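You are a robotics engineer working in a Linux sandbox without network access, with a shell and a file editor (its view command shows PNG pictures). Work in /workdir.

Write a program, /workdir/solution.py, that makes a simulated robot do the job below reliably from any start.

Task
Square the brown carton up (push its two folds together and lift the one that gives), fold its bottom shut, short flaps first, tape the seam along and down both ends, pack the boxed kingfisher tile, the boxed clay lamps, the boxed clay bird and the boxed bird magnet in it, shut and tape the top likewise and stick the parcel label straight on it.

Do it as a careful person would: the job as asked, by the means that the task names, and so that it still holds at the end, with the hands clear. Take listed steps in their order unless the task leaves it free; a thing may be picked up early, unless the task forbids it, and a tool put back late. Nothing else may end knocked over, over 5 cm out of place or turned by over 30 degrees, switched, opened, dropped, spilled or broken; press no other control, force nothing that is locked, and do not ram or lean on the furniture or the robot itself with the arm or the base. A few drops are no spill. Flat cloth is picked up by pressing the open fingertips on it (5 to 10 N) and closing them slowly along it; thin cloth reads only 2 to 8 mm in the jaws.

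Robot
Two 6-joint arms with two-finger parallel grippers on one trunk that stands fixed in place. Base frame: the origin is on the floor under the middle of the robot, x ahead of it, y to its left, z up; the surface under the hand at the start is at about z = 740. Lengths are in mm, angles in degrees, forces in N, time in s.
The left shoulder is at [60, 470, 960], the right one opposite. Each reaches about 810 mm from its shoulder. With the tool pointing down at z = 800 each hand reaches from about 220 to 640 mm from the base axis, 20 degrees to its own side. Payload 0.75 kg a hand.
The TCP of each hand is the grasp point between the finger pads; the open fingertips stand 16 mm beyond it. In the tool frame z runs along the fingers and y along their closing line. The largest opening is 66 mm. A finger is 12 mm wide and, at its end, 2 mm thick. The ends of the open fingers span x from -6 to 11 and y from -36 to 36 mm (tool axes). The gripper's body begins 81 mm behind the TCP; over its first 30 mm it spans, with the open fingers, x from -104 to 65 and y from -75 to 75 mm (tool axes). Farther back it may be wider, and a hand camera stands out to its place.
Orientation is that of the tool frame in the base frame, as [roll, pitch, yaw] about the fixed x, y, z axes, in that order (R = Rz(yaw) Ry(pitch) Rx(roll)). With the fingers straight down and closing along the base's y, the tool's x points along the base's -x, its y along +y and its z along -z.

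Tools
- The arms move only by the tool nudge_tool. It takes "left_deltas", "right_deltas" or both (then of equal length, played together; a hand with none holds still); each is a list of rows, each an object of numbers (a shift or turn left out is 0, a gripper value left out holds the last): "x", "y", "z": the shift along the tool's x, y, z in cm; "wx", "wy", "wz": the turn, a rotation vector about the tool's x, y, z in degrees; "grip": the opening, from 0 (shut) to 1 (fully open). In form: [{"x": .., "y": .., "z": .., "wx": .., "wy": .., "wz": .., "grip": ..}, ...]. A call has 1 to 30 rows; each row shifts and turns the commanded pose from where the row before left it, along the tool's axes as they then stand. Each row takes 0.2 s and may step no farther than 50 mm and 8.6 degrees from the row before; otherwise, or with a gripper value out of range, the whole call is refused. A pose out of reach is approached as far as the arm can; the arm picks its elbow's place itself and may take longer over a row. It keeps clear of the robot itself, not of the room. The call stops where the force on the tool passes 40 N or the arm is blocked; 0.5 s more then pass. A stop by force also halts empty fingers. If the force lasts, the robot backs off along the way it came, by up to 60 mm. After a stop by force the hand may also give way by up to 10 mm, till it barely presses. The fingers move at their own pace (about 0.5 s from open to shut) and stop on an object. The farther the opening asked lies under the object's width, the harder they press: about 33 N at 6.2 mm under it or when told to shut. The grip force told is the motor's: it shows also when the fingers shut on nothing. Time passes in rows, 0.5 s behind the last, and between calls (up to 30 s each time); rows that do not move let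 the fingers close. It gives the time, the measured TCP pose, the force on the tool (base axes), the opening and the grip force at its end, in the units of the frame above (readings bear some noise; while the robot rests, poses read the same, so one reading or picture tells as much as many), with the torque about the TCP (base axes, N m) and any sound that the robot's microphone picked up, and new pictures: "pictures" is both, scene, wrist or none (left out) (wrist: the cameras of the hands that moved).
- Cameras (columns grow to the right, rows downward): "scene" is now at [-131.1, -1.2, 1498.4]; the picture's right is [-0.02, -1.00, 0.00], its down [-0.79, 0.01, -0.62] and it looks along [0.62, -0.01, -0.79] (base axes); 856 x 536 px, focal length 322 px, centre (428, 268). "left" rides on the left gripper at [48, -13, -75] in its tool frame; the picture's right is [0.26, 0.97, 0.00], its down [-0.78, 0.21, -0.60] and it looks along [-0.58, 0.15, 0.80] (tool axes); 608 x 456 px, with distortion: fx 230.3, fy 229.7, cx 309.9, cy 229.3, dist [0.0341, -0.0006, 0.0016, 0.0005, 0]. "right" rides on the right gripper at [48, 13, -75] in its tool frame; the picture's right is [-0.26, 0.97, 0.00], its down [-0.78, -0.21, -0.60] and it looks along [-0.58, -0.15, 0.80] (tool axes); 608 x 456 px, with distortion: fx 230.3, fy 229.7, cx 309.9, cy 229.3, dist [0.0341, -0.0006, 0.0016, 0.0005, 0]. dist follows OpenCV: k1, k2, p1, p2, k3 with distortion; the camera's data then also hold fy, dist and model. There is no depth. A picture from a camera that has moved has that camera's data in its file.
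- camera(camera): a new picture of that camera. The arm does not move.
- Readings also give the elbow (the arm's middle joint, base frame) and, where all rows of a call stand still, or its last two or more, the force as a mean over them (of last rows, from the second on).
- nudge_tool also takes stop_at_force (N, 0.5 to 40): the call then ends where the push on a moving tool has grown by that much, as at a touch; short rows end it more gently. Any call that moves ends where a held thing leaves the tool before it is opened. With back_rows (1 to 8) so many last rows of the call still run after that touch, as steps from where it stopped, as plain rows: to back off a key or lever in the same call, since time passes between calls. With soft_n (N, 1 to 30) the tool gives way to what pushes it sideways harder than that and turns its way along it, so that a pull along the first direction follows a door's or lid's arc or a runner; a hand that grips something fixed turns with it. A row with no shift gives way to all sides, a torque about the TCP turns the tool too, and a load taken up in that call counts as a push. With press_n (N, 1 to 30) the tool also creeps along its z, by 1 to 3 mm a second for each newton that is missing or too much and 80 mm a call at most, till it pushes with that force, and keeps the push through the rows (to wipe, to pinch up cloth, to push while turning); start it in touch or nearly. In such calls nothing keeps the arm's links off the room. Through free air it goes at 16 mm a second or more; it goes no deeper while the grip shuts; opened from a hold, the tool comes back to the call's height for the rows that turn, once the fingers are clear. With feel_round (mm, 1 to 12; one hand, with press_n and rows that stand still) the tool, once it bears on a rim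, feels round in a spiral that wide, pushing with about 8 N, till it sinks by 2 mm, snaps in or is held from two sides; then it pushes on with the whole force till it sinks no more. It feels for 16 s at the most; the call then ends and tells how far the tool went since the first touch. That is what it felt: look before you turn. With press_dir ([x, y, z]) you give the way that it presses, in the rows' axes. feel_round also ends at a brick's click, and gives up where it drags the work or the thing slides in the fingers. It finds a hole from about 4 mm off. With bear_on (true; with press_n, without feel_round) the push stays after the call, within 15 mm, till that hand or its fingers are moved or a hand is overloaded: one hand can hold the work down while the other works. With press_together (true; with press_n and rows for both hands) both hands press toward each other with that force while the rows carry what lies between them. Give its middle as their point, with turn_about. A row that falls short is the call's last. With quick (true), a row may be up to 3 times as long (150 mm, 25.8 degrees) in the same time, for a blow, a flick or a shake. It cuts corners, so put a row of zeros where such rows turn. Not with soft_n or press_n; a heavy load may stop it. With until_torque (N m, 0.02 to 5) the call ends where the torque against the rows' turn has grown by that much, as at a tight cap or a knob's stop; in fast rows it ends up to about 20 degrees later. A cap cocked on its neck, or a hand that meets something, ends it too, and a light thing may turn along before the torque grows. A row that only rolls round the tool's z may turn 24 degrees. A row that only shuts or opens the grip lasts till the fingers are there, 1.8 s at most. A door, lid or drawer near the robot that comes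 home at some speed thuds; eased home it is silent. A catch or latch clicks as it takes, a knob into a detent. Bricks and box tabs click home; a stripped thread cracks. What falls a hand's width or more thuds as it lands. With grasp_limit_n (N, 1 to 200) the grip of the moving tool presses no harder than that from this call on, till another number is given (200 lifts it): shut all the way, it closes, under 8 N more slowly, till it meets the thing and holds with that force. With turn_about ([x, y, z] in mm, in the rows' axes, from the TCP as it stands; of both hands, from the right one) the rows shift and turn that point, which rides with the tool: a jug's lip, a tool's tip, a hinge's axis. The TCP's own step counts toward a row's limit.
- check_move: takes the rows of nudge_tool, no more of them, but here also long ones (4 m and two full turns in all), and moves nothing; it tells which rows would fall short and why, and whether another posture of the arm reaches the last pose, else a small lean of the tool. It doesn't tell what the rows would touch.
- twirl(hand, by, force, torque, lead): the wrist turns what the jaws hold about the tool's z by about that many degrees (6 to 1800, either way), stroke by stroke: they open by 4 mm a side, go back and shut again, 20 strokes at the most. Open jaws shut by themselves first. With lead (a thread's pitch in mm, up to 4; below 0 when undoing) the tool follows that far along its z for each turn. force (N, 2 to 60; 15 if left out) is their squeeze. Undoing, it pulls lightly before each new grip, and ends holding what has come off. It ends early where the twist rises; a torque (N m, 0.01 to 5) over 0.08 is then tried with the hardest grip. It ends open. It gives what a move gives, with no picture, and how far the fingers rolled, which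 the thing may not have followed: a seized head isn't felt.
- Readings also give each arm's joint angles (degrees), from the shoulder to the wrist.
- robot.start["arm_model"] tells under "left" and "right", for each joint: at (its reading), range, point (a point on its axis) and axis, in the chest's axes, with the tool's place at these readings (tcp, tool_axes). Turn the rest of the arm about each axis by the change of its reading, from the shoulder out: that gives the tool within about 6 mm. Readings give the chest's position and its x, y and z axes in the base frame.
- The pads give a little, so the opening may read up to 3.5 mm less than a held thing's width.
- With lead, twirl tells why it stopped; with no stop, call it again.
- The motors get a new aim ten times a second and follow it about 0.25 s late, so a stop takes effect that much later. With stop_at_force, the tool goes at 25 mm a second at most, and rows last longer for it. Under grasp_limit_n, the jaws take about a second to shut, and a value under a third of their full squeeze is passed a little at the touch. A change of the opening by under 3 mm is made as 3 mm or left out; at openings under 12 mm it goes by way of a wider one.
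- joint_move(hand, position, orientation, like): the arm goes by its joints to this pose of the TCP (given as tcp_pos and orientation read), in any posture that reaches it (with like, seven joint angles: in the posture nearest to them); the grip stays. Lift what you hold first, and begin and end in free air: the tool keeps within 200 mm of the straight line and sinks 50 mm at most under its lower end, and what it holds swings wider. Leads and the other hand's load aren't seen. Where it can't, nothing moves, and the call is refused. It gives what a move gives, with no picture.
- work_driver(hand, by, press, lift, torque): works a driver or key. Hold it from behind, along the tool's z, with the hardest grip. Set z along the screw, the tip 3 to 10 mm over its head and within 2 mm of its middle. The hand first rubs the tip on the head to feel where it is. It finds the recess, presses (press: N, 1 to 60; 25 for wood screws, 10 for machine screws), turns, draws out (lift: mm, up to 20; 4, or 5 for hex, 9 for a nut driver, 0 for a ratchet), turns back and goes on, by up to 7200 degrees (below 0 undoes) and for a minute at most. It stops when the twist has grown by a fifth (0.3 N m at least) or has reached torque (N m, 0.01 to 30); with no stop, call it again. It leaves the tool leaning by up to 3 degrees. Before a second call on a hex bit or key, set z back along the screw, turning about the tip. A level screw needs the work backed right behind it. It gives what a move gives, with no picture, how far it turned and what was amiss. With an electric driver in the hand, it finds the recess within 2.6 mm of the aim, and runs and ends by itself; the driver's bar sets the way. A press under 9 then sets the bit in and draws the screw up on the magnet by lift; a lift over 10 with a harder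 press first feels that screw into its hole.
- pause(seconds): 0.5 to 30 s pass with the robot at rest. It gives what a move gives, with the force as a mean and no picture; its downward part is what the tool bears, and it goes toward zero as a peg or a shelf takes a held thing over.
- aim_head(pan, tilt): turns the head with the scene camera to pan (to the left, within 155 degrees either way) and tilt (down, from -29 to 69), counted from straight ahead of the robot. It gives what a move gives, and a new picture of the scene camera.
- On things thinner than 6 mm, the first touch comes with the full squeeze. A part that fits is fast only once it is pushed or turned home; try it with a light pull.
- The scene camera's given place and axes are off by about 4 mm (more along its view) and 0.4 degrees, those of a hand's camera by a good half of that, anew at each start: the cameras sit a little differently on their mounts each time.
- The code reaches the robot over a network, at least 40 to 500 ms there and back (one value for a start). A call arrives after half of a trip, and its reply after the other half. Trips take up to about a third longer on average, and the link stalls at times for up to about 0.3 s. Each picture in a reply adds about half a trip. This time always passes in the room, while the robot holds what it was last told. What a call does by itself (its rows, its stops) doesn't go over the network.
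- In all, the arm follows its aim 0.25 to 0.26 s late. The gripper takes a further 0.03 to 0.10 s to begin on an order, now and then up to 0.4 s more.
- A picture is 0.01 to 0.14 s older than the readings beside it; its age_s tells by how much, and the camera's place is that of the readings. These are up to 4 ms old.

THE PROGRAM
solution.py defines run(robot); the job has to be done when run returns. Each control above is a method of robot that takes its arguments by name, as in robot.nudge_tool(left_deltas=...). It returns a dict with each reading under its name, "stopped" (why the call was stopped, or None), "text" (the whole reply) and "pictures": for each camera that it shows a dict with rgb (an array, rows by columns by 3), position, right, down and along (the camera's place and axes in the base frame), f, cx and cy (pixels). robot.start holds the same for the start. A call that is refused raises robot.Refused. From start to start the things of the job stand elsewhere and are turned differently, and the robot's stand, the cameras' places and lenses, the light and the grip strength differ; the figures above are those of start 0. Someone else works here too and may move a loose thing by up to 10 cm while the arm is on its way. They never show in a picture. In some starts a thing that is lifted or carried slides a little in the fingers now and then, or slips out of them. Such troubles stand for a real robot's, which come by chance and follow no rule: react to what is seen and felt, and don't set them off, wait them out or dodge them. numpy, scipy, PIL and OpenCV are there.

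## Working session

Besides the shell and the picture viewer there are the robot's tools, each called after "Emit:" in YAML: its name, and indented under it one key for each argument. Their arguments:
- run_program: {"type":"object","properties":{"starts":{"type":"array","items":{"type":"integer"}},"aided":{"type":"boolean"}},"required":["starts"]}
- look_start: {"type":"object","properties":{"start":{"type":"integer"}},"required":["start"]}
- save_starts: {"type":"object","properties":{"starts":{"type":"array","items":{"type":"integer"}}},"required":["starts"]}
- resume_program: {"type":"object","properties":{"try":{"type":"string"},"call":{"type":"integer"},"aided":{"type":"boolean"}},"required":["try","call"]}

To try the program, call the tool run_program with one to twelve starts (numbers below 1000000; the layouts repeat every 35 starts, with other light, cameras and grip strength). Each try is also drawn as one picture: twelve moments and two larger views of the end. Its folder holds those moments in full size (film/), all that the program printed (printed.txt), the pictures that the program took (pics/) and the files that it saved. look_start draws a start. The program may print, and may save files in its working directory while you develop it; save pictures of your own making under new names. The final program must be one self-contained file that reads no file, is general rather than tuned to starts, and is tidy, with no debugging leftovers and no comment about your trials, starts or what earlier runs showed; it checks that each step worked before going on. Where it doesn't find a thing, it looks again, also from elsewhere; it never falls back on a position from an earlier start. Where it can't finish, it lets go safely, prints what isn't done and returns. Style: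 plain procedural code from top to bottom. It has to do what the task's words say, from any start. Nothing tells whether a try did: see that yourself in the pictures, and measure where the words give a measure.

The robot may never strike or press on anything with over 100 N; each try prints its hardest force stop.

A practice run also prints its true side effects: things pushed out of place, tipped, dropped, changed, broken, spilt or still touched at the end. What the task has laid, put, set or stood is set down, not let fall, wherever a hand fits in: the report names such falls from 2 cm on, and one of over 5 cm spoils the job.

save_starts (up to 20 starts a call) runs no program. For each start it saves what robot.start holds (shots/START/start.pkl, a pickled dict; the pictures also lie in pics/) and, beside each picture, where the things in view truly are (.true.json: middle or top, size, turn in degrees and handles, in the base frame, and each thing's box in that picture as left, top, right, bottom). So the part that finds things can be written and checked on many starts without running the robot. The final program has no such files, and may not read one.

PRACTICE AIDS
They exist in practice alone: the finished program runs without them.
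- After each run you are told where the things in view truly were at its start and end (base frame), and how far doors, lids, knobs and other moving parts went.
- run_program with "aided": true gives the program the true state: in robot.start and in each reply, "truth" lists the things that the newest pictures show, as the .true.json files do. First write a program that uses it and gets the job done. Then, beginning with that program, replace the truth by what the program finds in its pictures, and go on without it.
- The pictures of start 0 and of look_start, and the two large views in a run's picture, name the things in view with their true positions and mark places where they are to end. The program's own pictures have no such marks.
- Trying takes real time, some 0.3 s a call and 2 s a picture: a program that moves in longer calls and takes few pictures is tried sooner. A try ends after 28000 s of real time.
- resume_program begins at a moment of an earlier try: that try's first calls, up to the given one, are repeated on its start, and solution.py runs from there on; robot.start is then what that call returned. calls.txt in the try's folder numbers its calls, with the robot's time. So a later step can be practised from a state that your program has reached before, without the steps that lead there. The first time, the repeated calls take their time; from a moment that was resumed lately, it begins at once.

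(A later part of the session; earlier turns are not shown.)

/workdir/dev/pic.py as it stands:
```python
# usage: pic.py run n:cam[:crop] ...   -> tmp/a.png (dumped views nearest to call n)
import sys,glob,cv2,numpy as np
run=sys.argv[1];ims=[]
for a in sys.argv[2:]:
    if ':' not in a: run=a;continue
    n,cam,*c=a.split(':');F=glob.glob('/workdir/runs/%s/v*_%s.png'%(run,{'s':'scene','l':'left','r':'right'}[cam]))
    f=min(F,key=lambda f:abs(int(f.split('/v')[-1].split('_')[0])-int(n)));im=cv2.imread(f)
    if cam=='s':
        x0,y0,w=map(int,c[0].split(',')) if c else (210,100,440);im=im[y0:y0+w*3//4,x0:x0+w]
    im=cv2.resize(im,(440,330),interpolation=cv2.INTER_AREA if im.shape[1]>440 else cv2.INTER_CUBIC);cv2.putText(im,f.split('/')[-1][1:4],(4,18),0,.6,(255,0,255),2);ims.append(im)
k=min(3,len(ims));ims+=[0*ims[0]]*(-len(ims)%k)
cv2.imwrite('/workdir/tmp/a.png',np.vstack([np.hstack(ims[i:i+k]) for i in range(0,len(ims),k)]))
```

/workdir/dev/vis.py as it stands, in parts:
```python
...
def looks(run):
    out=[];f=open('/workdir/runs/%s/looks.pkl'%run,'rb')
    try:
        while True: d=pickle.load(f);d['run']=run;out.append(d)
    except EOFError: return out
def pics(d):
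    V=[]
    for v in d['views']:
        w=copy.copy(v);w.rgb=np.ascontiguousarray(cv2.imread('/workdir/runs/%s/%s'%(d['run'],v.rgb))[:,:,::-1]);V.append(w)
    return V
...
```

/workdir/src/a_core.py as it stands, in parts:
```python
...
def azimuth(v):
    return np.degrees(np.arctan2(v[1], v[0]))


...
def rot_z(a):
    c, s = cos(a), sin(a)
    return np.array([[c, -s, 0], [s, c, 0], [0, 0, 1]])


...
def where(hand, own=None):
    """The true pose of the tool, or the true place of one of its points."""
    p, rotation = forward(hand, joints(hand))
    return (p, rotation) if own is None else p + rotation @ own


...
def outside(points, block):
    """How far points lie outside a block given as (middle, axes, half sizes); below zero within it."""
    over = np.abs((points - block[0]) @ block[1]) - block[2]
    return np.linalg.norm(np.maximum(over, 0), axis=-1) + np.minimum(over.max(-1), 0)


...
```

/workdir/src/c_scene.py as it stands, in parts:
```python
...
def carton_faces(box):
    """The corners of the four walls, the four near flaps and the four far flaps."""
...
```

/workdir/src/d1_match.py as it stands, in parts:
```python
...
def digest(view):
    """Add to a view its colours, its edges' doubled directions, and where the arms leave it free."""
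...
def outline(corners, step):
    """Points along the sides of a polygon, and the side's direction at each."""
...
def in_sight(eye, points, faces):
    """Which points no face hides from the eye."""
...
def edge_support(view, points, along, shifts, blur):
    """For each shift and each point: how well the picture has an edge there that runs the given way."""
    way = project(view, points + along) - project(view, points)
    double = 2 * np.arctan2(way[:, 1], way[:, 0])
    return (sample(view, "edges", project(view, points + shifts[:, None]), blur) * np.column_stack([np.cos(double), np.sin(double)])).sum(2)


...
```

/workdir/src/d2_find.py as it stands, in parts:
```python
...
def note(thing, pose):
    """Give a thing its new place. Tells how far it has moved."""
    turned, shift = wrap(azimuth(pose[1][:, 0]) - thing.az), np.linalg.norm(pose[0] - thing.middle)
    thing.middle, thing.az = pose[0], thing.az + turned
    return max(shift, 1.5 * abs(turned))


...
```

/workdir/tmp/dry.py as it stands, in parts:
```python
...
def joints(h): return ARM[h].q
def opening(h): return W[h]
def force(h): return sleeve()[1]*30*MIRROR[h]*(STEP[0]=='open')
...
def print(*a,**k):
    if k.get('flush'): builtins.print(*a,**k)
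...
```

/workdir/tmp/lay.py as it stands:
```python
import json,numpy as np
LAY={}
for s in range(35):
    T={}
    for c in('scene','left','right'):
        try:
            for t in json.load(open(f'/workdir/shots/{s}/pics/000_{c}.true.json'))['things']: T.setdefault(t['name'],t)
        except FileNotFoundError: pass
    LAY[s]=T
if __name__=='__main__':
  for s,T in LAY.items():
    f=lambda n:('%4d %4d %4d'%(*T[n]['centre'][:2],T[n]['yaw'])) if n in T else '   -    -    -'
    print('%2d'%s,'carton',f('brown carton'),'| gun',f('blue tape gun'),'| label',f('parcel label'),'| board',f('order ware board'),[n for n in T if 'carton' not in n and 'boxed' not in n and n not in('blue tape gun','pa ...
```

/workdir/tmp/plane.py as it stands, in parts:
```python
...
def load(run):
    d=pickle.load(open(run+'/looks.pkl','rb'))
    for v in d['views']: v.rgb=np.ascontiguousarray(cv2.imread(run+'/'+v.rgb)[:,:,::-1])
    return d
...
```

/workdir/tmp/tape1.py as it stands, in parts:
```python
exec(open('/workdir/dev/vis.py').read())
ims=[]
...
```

```bash
cd /workdir && cat tmp/dry.py; cat tmp/alldry.sh
```

```text
# dry run with an ideal fake robot: checks reach of every step on all layouts
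import sys;sys.path.insert(0,'/workdir/tmp')
from lay import LAY
import glob
for f in sorted(glob.glob('/workdir/src/*.py')): exec(compile(open(f).read(),f,'exec'))
import traceback,time
np.set_printoptions(precision=0,suppress=True,linewidth=200)
W={'left':66,'right':66};LOW={};STEP=['']
def call(name,**k): return {'stopped':None,'text':''}
def joints(h): return ARM[h].q
def opening(h): return W[h]
def force(h): return sleeve()[1]*30*MIRROR[h]*(STEP[0]=='open')
import builtins
def print(*a,**k):
    if k.get('flush'): builtins.print(*a,**k)
def play(paths,grip=None,push=None,**k):
    for h,p in paths.items():
        for q in p:
            v=min(margin(q),abs(q[4]),headroom(h,q),hand_clearance(forward(h,q),0,LP)+4 if STEP[0][:4] in('roll','unya','stan','spla') else 99);key=STEP[0]+':'+h[0]
            if v<LOW.get(key,(99,))[0]: LOW[key]=(v,q)
        ARM[h].q=p[-1]
    W.update(grip or {});return True
def anchor(h,q): ARM[h].q=q;ARM[h].adrift=False
def jaws(limit=200,**w):
    for h,v in w.items(): W[h]=v or {'stand':3,'tape':22,'labe':0}.get(STEP[0][:5] if STEP[0]=='stand' else STEP[0][:4],0) or (GOODS[list(GOODS)[int(STEP[0][4])]].size[1]-1 if STEP[0][:4]=='pack' else 0)
for n in('find_flat','find_sleeve','find_carton','find_gun','find_label','find_held_label','find_stood'): globals()[n]=lambda **k:0
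find_good=check_packed=lambda n:0
find_held_good=lambda n,g:(list(g),0)
find_flaps=lambda *a:0
def log(*a):
    if a[0]=='take' and int(a[2].split()[1])<2: msg.append(a[1][-4:]+a[2])
def find_held_gun(): pivot_gun_to(3 if gun_pitch()<30 else 49)
STEPS=[('open',lambda:open_carton(8.6)),('stand',stand_carton),('foldB',fold_flaps),('tapeB',tape_seam),('unyawB',lambda:shift_carton(roll_place(),-90)),
 ('roll1',lambda:roll_carton('on its side')),('roll2',lambda:roll_carton('upright')),('splay',lambda:(shift_carton(pack_place(),-90,.6),splay_flaps()))]+[('pack%d'%i,(lambda n:lambda:pack(n))(n)) for i,n in enumerate(GOODS)]+[
 ('foldT',fold_flaps),('tapeT',tape_seam),('unyawT',lambda:shift_carton(work_place(),-90)),('label',lambda:(take_label(),stick_label()))]
for s in map(int,sys.argv[1:]):
    T=LAY[s];LOW.clear();t0=time.time()
    if 'brown carton' not in T: continue
    for h in HANDS: ARM[h]=SimpleNamespace(q=SURVEY[-1].copy(),adrift=False,load=0,push_at=TIP,offset=np.zeros(6))
    t=T['brown carton'];NOW.box=carton_state(t['centre'],t['yaw'],'sleeve',2);NOW.origin=NOW.box.middle[:2].copy();NOW.carried=None
    t=T['parcel label'];NOW.label=SimpleNamespace(middle=np.array(t['centre']),az=t['yaw']+90);NOW.gun=SimpleNamespace(middle=NOW.label.middle+rot_z(t['yaw']+90)@[0,133,-46],az=t['yaw']+90)
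    NOW.goods={n:SimpleNamespace(middle=np.array(T['boxed '+n]['centre']),az=T['boxed '+n]['yaw']) for n in GOODS};msg=[]
    for n,f in STEPS:
        STEP[0]=n;LP=loose_points()
        try: f()
        except Failed as x:
            tb=[a for a in traceback.extract_tb(x.__traceback__) if 'e_steps' in a.filename][-1];msg.append('FAIL %s %s:%d'%(n,tb.name,tb.lineno))
            for h in HANDS: ARM[h].q=SURVEY[-1].copy()
            if n=='stand': NOW.box=carton_state(work_place(),-90,'bottom up')
            if n[:4]=='roll': NOW.box=carton_state(work_place(),-90,'on its side' if n=='roll1' else 'upright')
    print(s,NOW.origin,'%.0fs'%(time.time()-t0),msg,' '.join('%s=%.0f%s'%(k,v[0],v[1]) for k,v in LOW.items() if v[0]<7),flush=True)
python3 tmp/dry.py $(seq 0 2 34) > tmp/d0.txt & python3 tmp/dry.py $(seq 1 2 34) > tmp/d1.txt; wait; cat tmp/d0.txt tmp/d1.txt | sed 's/\[[- 0-9.]*\]//2g' | sort -n | grep -v 's *$' | cut -c1-130
```

```bash
cd /workdir && cat > tmp/fl2.py <<'E'
exec(open('/workdir/dev/vis.py').read())
def curve(views, box, k, angles):
    found=[];before=box.flaps[k]
    for box.flaps[k] in angles:
        faces, total = carton_faces(box), 0
        points, along = outline(faces[4 + k], 7)
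        for view in views:
            seen = in_sight(view.eye, points, faces) & (outside(points, (faces[4 + k, :2].mean(0), rot_z(box.az), 110 * np.eye(3)[int(k < 2)])) > 25)
            if seen.any():
                blur = 1.5 * view.focal[0] / np.linalg.norm(faces[4 + k, 2] - view.eye)
                total += edge_support(view, points[seen], along[seen], np.zeros((1, 3)), blur).sum()
        found.append(total)
    box.flaps[k]=before
    return np.array(found)
import re
for run in sys.argv[1:]:
  N={int(l.split()[0]):l for l in open('runs/%s/log.txt'%run) if '   flaps' in l}
  for d in looks(run):
    if d['n'] not in N or not d['kind'].startswith('find_carton'): continue
    V=[digest(v) for v in pics(d)];box=d['prior']['box'];note(box,d['match'][0]);s=''
    for k in range(4):
        A=np.arange(-120,88 if k>1 else 135,1.5);f=curve(V,box,k,A);i=f.argmax();o=np.where(abs(A-A[i])>12,f,-99).argmax()
        s+=' %4.0f>%4.0f(%2.0f|%4.0f:%2.0f)'%(box.flaps[k],A[i],f[i],A[o],f[o])
    print(run[1:3],run[9:],d['n'],s,re.sub(r'\w[BT]=90|lW=\d+','',N[d['n']].split(']')[1]).strip().replace('  ',' '))
E
python tmp/fl2.py 072_start4 072_start12 072_start30 071_start1 071_start26 | cut -c1-150
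```

```text
72 4 124    86>  87(52|   9:19)   86>  87(47|  12:17)    0>  -2(34|  46:23)    0>   0(20| -94:17) lB=87 rB=87
72 4 137    86> -99(12|  40: 7)   86>  86(11|  72: 7)   48>  51(23|  70:16)   48>  54(35|  40:22) bB=52 fB=51 lB=88 rB=88
72 4 284   -35> -38(29|  10:24)  -35> -42(27|   9:21)    0>  87(31|  -3:29)    0>  86(24|   3:23) lT=-42  rT=-39
72 4 297   -38> -38(16|   9:16)  -42> -40(18|  82:13)  -42> -56(26|  87:20)  -42> -54(42|  87:28) bT=-56 fT=-55 lT=-42 rT=-39
72 4 424    86>  86(61|   9:23)   86>  88(50|   8:28)  -56> -56(41| -42:34)  -53> -54(36|  70:12) bT=-55 fT=-55 lT=89  rT=87
72 4 437    86>   8( 6| -72: 5)   88>   8(19| -16:16)   48>  48(25|  70:18)   48>  50(32|  66:24) bT=48 fT=49 lT=89  rT=87
72 12 101    86>  84(42|  10:17)   86>  87(38| -63:17)    0>  -2(27| -82:17)    0>   0(16|-120:10) lB=86 rB=83
72 12 114    85> -84(12| -66: 6)   88> -80(14|  80: 9)   48>  50(22| -93:15)   48>  46(30|  68:21) bB=51 fB=51 lB=87 rB=87
72 12 275   -35> -38(25|   9:19)  -35> -39(29|  10:16)    0>  -2(27|  87:22)    0>  18(19| -94:18) lT=-40  rT=-38
72 12 288   -38> -39(12|   9:11)  -39> -39(21|-111:17)  -42> -57(21| -44:10)  -42> -52(35|  87:17) bT=-54 fT=-52 lT=-40 rT=-38
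72 12 432    86> -99(41|  10:25)   86> -96(25|  10:22)  -58> -56(32|  42:29)  -53> -52(31|  18:25) bT=-53 fT=-52 lT=-98  rT=-99
72 12 445    84> -98(29| -82:12)   86>-100(22| -87:18)   48>  50(23|  74:15)   48> -32(25|  48:25) bT=48 fT=49 lT=-98  rT=-99
72 30 129    86>  86(52|  72:18)   86>  92(38| -38:12)    0>  -3(29|  34:20)    0>   0(18| -70:15) lB=91 rB=87
72 30 142    86> -20(14|  -6:10)   91> -60(11| -92:10)   48>  51(25|  74:17)   48>  46(23| -32:22) bB=53 fB=50 lB=91 rB=88
71 1 112     0>   2(26|-111:11)    0>   0(19|-108:12)    0>  -2(25|  14:23)    0>   2(19|-120:11) 
71 1 120    86>  96(39|-120:20)   86>  98(32|-102:25)   -2>  -2(21|  33:16)    2>   0(14| -80:10) lB=97 rB=97
71 1 124    96>-120(11| -32: 7)   96>  98(23|-105:22)   -2>  -2(18| -82:12)    0>-112(13| -98:11) fT=2 lB=97 rB=97
71 1 132    96>-105( 8| -86: 5)   98> -78(13|  -2:11)   48>  52(28|-106:14)   48>  52(32|  39:18) bB=53 fB=52 fT=2 lB=89 rB=89
71 1 137    96> 117( 9|-108: 8)   98>   0(10| 110: 7)   52>  52(36|  72:30)   52>  52(44|  66:24) bB=53 fB=52 fT=2 lB=89 rB=89
71 1 146    96> -96( 6|  88: 5)   98> -21( 5| -63: 5)   52>  52(32|  81:23)   52>  54(37|  81:26) bB=53 fB=52 lB=89 rB=89
71 1 151    96> 118( 7|  90: 5)   98> -32( 6| -64: 5)   52>  52(31|  33: 8)   54>  51(34| -20:19) bB=53 fB=52 lB=89 rB=89
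71 1 175    90> -99( 8|   0: 7)   90> -30( 7| -68: 4)   90>  87(16| -16: 4)   90>  87(24| -20:19) 
71 1 220    90>  42(13|-105: 9)   90> -30(12|  82: 4)   90>  32(17|  66:15)   90> -20(20|  18:11) 
71 1 225    90>  42(10| 134: 9)   90>  72( 9| -99: 8)   90>  66(27|  80:18)   90> -20(20|  76:12) 
71 1 234    90>   6( 9| 132: 9)   90>-106( 9|  82: 5)   90>  72(27|-112:21)   90>  44(23|  60:22) 
71 1 238    90>  82(13| 116: 9)   90> -96(11|  82: 9)   90>  70(42|-114:18)   90>  80(25|  66:24) 
71 1 247     0>  -3(34| -16:17)    0>   0(22|  94: 7)    0>   2(35|  60:28)    0>  68(25| -52:20) 
71 1 253     0>  -2(25| -15:17)    0>   0(16|  94: 8)    0>   3(32|  57:28)    0>  66(25| -50:20) 
71 1 262     0>-106(16|   2:15)    0>  -2(14| -96: 8)    0>  87(17|   0:16)    0>-120(20|  18:17) 
71 1 267     2>-118(19|-104:18)   -2>  -2(17| -96:14)    0>  87(20|   0:17)    0>  21(18|-120:15) 
71 1 275   -35> -39(27|   9:18)  -35> -42(24|  12:14)    0>  87(25|  -3:19)   20>  87(19|  21:17) lT=-42  rT=-40
71 1 279   -40> -44(29|-111:17)  -41> -40(17|  10:15)   -2>   0(21| -62:17)   21>   2(14| -45:13) lT=-42 rT=-40
71 1 287   -42> -40(18|-114:15)  -41> -42(17|  12:10)  -42> -56(40| -42:26)  -42> -54(31| -68:13) bT=-56 fT=-55 lT=-42 rT=-40
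71 1 305   -41>-114(16| -39:15)  -41> -42(20|  12:11)  -56> -57(14|  87:10)  -54> -56(32| -69:15) bT=-56 fT=-55 lT=-42 rT=-40
71 1 331   -40> -39(18|-116:15)  -42> -44(17|  10:14)  -56>  87(15| -58:14)  -54> -56(38|  87:21) bT=-56 fT=-55 lT=-42  rT=-40
71 1 358   -38> -39(17|-114:16)  -42> -44(21|  32:16)  -59> -62(10|  52:10)  -54> -57(38|  10:18) bT=-56 fT=-55 lT=-42 rT=-40
71 1 385   -40> -39(19|-116:16)  -42> -44(20|  33:14)  -62>  51(12|  87:11)  -56> -56(36| -69:17) bT=-56 fT=-55 lT=-42 rT=-40
71 1 396   -38> -40(33|   8:22)  -42> -40(27|  12:22)  -58> -57(51| -40:31)  -56> -56(30|  52:20) bT=-56 fT=-55 lT=-42  rT=-40
71 1 404    86>  93(43|-116:32)   86>  90(34|  10:17)  -56> -56(40| -42:33)  -56> -56(28|  80:10) bT=-56 fT=-55 lT=92  rT=92
71 1 408    92>-114(18|-100: 7)   92>  87(23|  12:20)  -56> -54(39| -36:27)  -56> -56(20|  69:12) bT=-56 fT=-55 lT=92 rT=92
71 1 416    86>-110(17| -46:13)   88>  10(13| -63: 9)   48>  50(29|  74:18)   48>  48(27|  69:25) bT=48 fT=50 lT=89 rT=88
71 1 423    86> -44( 9| 104: 9)   88>   9( 9|  90: 5)   50>  50(28|  74:24)   48>  48(38|  63:34) bT=48 fT=50 lT=89 rT=88
71 1 432    86>  88(14|-110: 9)   88> -34( 9|  81: 9)   50>  50(30|  86:22)   48>  48(36| -20:23) bT=48 fT=50 lT=89  rT=88
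71 1 437    86>-112( 9| -96: 8)   88> -26( 9|  88: 7)   50>  50(21|  86:13)   48>  48(41| -18:24) bT=48 fT=50 lT=89  rT=88
71 26 95     0>   0(21|  14:10)    0>   0(20| -26: 6)    0>  -4(20|  10:19)    0>  16(22|  87:13) 
71 26 99     0>   4(22|  -9: 8)    0>  -4(15|   9:14)   -4>   0(29|  14:23)   16>   3(14| -92:13) 
71 26 103     3>   0(24|  14: 9)   -4>   0(15| -44: 7)    0>  22(22|   8:19)    3>-120(18|-106:16) 
71 26 111    86>  94(50| 110:12)   86>  96(30|   3: 9)   22>  -2(22|  48:18)    0>   0(19| -94:16) lB=98 rB=99
71 26 115    95>  94(11|-120: 7)   95>  96(15|  82:10)   -2>   0(21| -80:16)    0> -96(18|  -4:15) fT=2 lB=98 rB=99
71 26 123    95>  87( 8|   8: 5)   96>  90( 9|  76: 8)   48>   4(21|  52:16)   48>  48(24|  62:18) bB=8 fB=50 fT=2
71 26 128    95>  88(12|-120: 9)   96>  87(13|  74: 6)    4>   6(25|  42:25)   48>  51(21| -28:20) bB=8 fB=50 fT=2
71 26 136    95>  86(12|   2: 6)   96>  88(10| -45: 8)   48>   8(24|  27:16)   48>  48(24|  63:13) bB=8 fB=49
```

```bash
cd /workdir && cat runs/072_start4/printed.txt | tail -18 | cut -c1-160; tail -4 runs/072_start4/calls.txt | cut -c1-200; grep 'label' runs/072_start12/log.txt | cut -c1-140; cat > tmp/q.py <<'E'
import sys,pickle
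exec(open('/workdir/dev/h.py').read())
f=open('/workdir/runs/%s/states.pkl'%sys.argv[1],'rb');S={}
try:
  while True: n,d,A=pickle.load(f);S[n]=d,A
except EOFError: pass
for n in range(int(sys.argv[2]),int(sys.argv[3])+1):
    if n in S:
        NOW.__dict__.update(S[n][0]);ARM.update(S[n][1]);h=sys.argv[4];print(n,ARM[h].q,joints(h),where(h)[0],getattr(NOW,'pinch',''))
E
python tmp/q.py 072_start4 550 554 right; python dev/pic.py 072_start12 565:r 586:r 586:s 586:l
```

```text
survey:28 open:81 stand:112 foldB:137 tapeB:226 unyawB:244 roll1:257 roll2:271 splay:297 pack0:319 pack1:350 pack2:377 pack3:412 foldT:437 tapeT:531 unyawT:552 
Traceback (most recent call last):
  File "/workdir/src/e_steps.py", line 648, in take_label
    close_in(hover, find_label)
    ~~~~~~~~^^^^^^^^^^^^^^^^^^^
  File "/workdir/src/e_steps.py", line 8, in close_in
    result, postures = hover(), [ARM[hand].q for hand in HANDS]
                       ~~~~~^^
  File "/workdir/src/e_steps.py", line 646, in hover
    go(right=poses[1])
    ~~^^^^^^^^^^^^^^^^
  File "/workdir/src/a_core.py", line 293, in go
    raise Failed("a pose is out of reach")
<run_path>.Failed: a pose is out of reach
554 LOOK s bT=90.2 bW=90.2 fT=90.3 lT=90 lW=89.8 rT=90 rW=89.8 C [435  20 792] yaw -90 tilt 90
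551 988.2 s camera
552 988.5 s camera
553 993.3 s nudge_tool
554 993.5 s camera
 28 find_all   w 0.58 (0.46) at [ 483 -422] -5 moved [  3 -17] -5  label err [1.1 5.8] -0.7 tilt 0
563 find_label   w 0.48 (0.33) at [ 485 -423] -3 moved [ 2 -2] 2  label err [3.6 4.2] 1.1 tilt 0
581 held label (array([ 6.8,  7.4, 47.4]), -2.0, 43) g 0.0
604 == CK label t 1053.1
550 [  7.2 -10.  109.8  51.2  86.9  -3. ] [  7.4 -10.5 109.9  51.2  86.9  -2.8] [ 327.6 -278.6 1091.5] 
551 [  7.2 -10.  109.8  51.2  86.9  -3. ] [  7.4 -10.5 109.9  51.2  86.9  -2.8] [ 327.6 -278.6 1091.5] 
552 [  7.2 -10.  109.8  51.2  86.9  -3. ] [  7.4 -10.5 109.9  51.2  86.9  -2.8] [ 327.6 -278.6 1091.5] 
553 [  4.4 -35.1 151.3 -10.6  26.4 105.6] [  4.6 -35.1 151.2 -11.2  26.9 106.4] [ 327.2 -466.2  949.7] (52, 1)
554 [  4.4 -35.1 151.3 -10.6  26.4 105.6] [  4.6 -35.1 151.2 -11.2  26.9 106.4] [ 327.2 -466.2  949.7] (52, 1)
```

View /workdir/tmp/a.png

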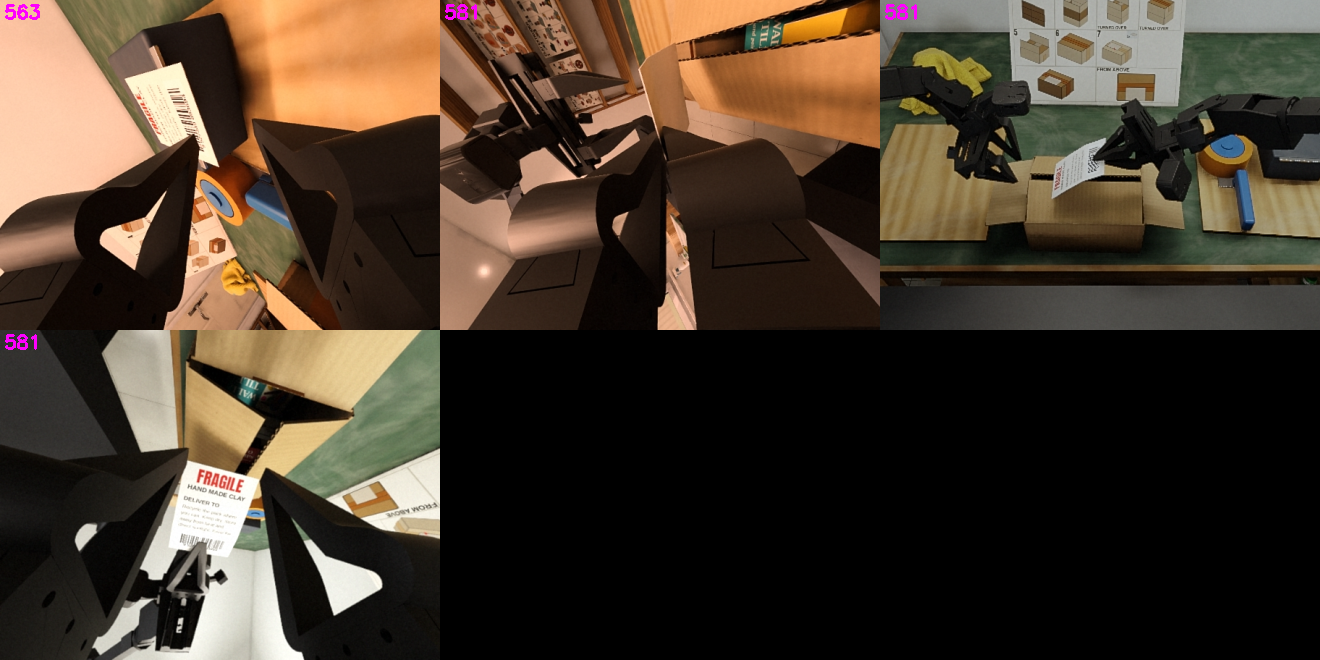

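```bash
cd /workdir && cat > tmp/st.py <<'E'
import sys,pickle
exec(open('/workdir/dev/h.py').read())
np.set_printoptions(precision=0)
for run in sys.argv[1:]:
  f=open('/workdir/runs/%s/states.pkl'%run,'rb');S={}
  try:
    while True: n,d,A=pickle.load(f);S[n]=d,A
  except EOFError: pass
  k=min(n for n in S if getattr(S[n][0].get('box'),'stance','')=='bottom up');print(run)
  for n in range(k-6,k+1):
    if n in S:
        NOW.__dict__.update(S[n][0]);ARM.update(S[n][1]);t=NOW.T['brown carton']
        print(' ',n,'L',where('left')[0],'%.0f'%azimuth(where('left')[1][[0,2],2]*[1,-1]),'g%.0f/%.0f'%(opening('left'),opening('right')),'Fz %.0f %.0f'%(force('left')[2],force('right')[2]),np.array(t['centre']),t['tilt'],t['n']==n)
E
python tmp/st.py 072_start30 072_start4 072_start12
```

```text
072_start30
  73 L [376. 293. 819.] 45 g3/66 Fz 4 1 [465. 175. 742.] 1 True
  74 L [376. 293. 819.] 45 g3/3 Fz 4 2 [465. 174. 742.] 1 True
  75 L [354. 161. 978.] 127 g3/3 Fz 1 -0 [317.  55. 858.] 71 True
  76 L [352. 161. 974.] 127 g3/3 Fz 22 11 [313.  55. 856.] 73 True
  77 L [352. 161. 975.] 127 g30/30 Fz 1 -1 [322.  54. 860.] 72 True
  78 L [ 334.  160. 1021.] 117 g30/30 Fz 2 1 [345.  57. 866.] 90 True
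  79 L [ 300.  345. 1134.] 74 g66/66 Fz 2 2 [345.  57. 866.] 90 True
072_start4
  102 L [364. 108. 819.] 30 g2/66 Fz 4 2 [457.  -9. 742.] 1 True
  103 L [364. 108. 819.] 30 g2/3 Fz 4 1 [458.  -9. 742.] 1 True
  104 L [354. 127. 979.] 120 g2/3 Fz 2 1 [309.  23. 864.] 78 True
  105 L [356. 129. 971.] 120 g2/3 Fz 20 11 [306.  24. 860.] 81 True
  106 L [356. 129. 972.] 120 g30/30 Fz 1 5 [318.  25. 866.] 89 True
  107 L [ 336.  125. 1020.] 110 g30/30 Fz 2 1 [318.  25. 866.] 90 True
  108 L [ 299.  315. 1139.] 92 g66/66 Fz 1 2 [318.  25. 866.] 90 True
072_start12
  79 L [378. 168. 819.] 30 g3/66 Fz 5 2 [484.  62. 742.] 1 True
  80 L [377. 168. 819.] 30 g3/2 Fz 5 2 [485.  62. 743.] 1 True
  81 L [366. 127. 977.] 120 g3/3 Fz -3 -2 [299.  18. 871.] 85 True
  82 L [365. 127. 966.] 120 g3/3 Fz 7 6 [293.  18. 865.] 89 True
  83 L [364. 126. 962.] 120 g30/30 Fz 3 1 [297.  18. 866.] 90 True
  84 L [ 345.  126. 1019.] 110 g30/30 Fz 2 1 [297.  18. 866.] 90 True
  85 L [ 297.  314. 1139.] 88 g66/66 Fz 1 2 [297.  18. 866.] 90 True
```

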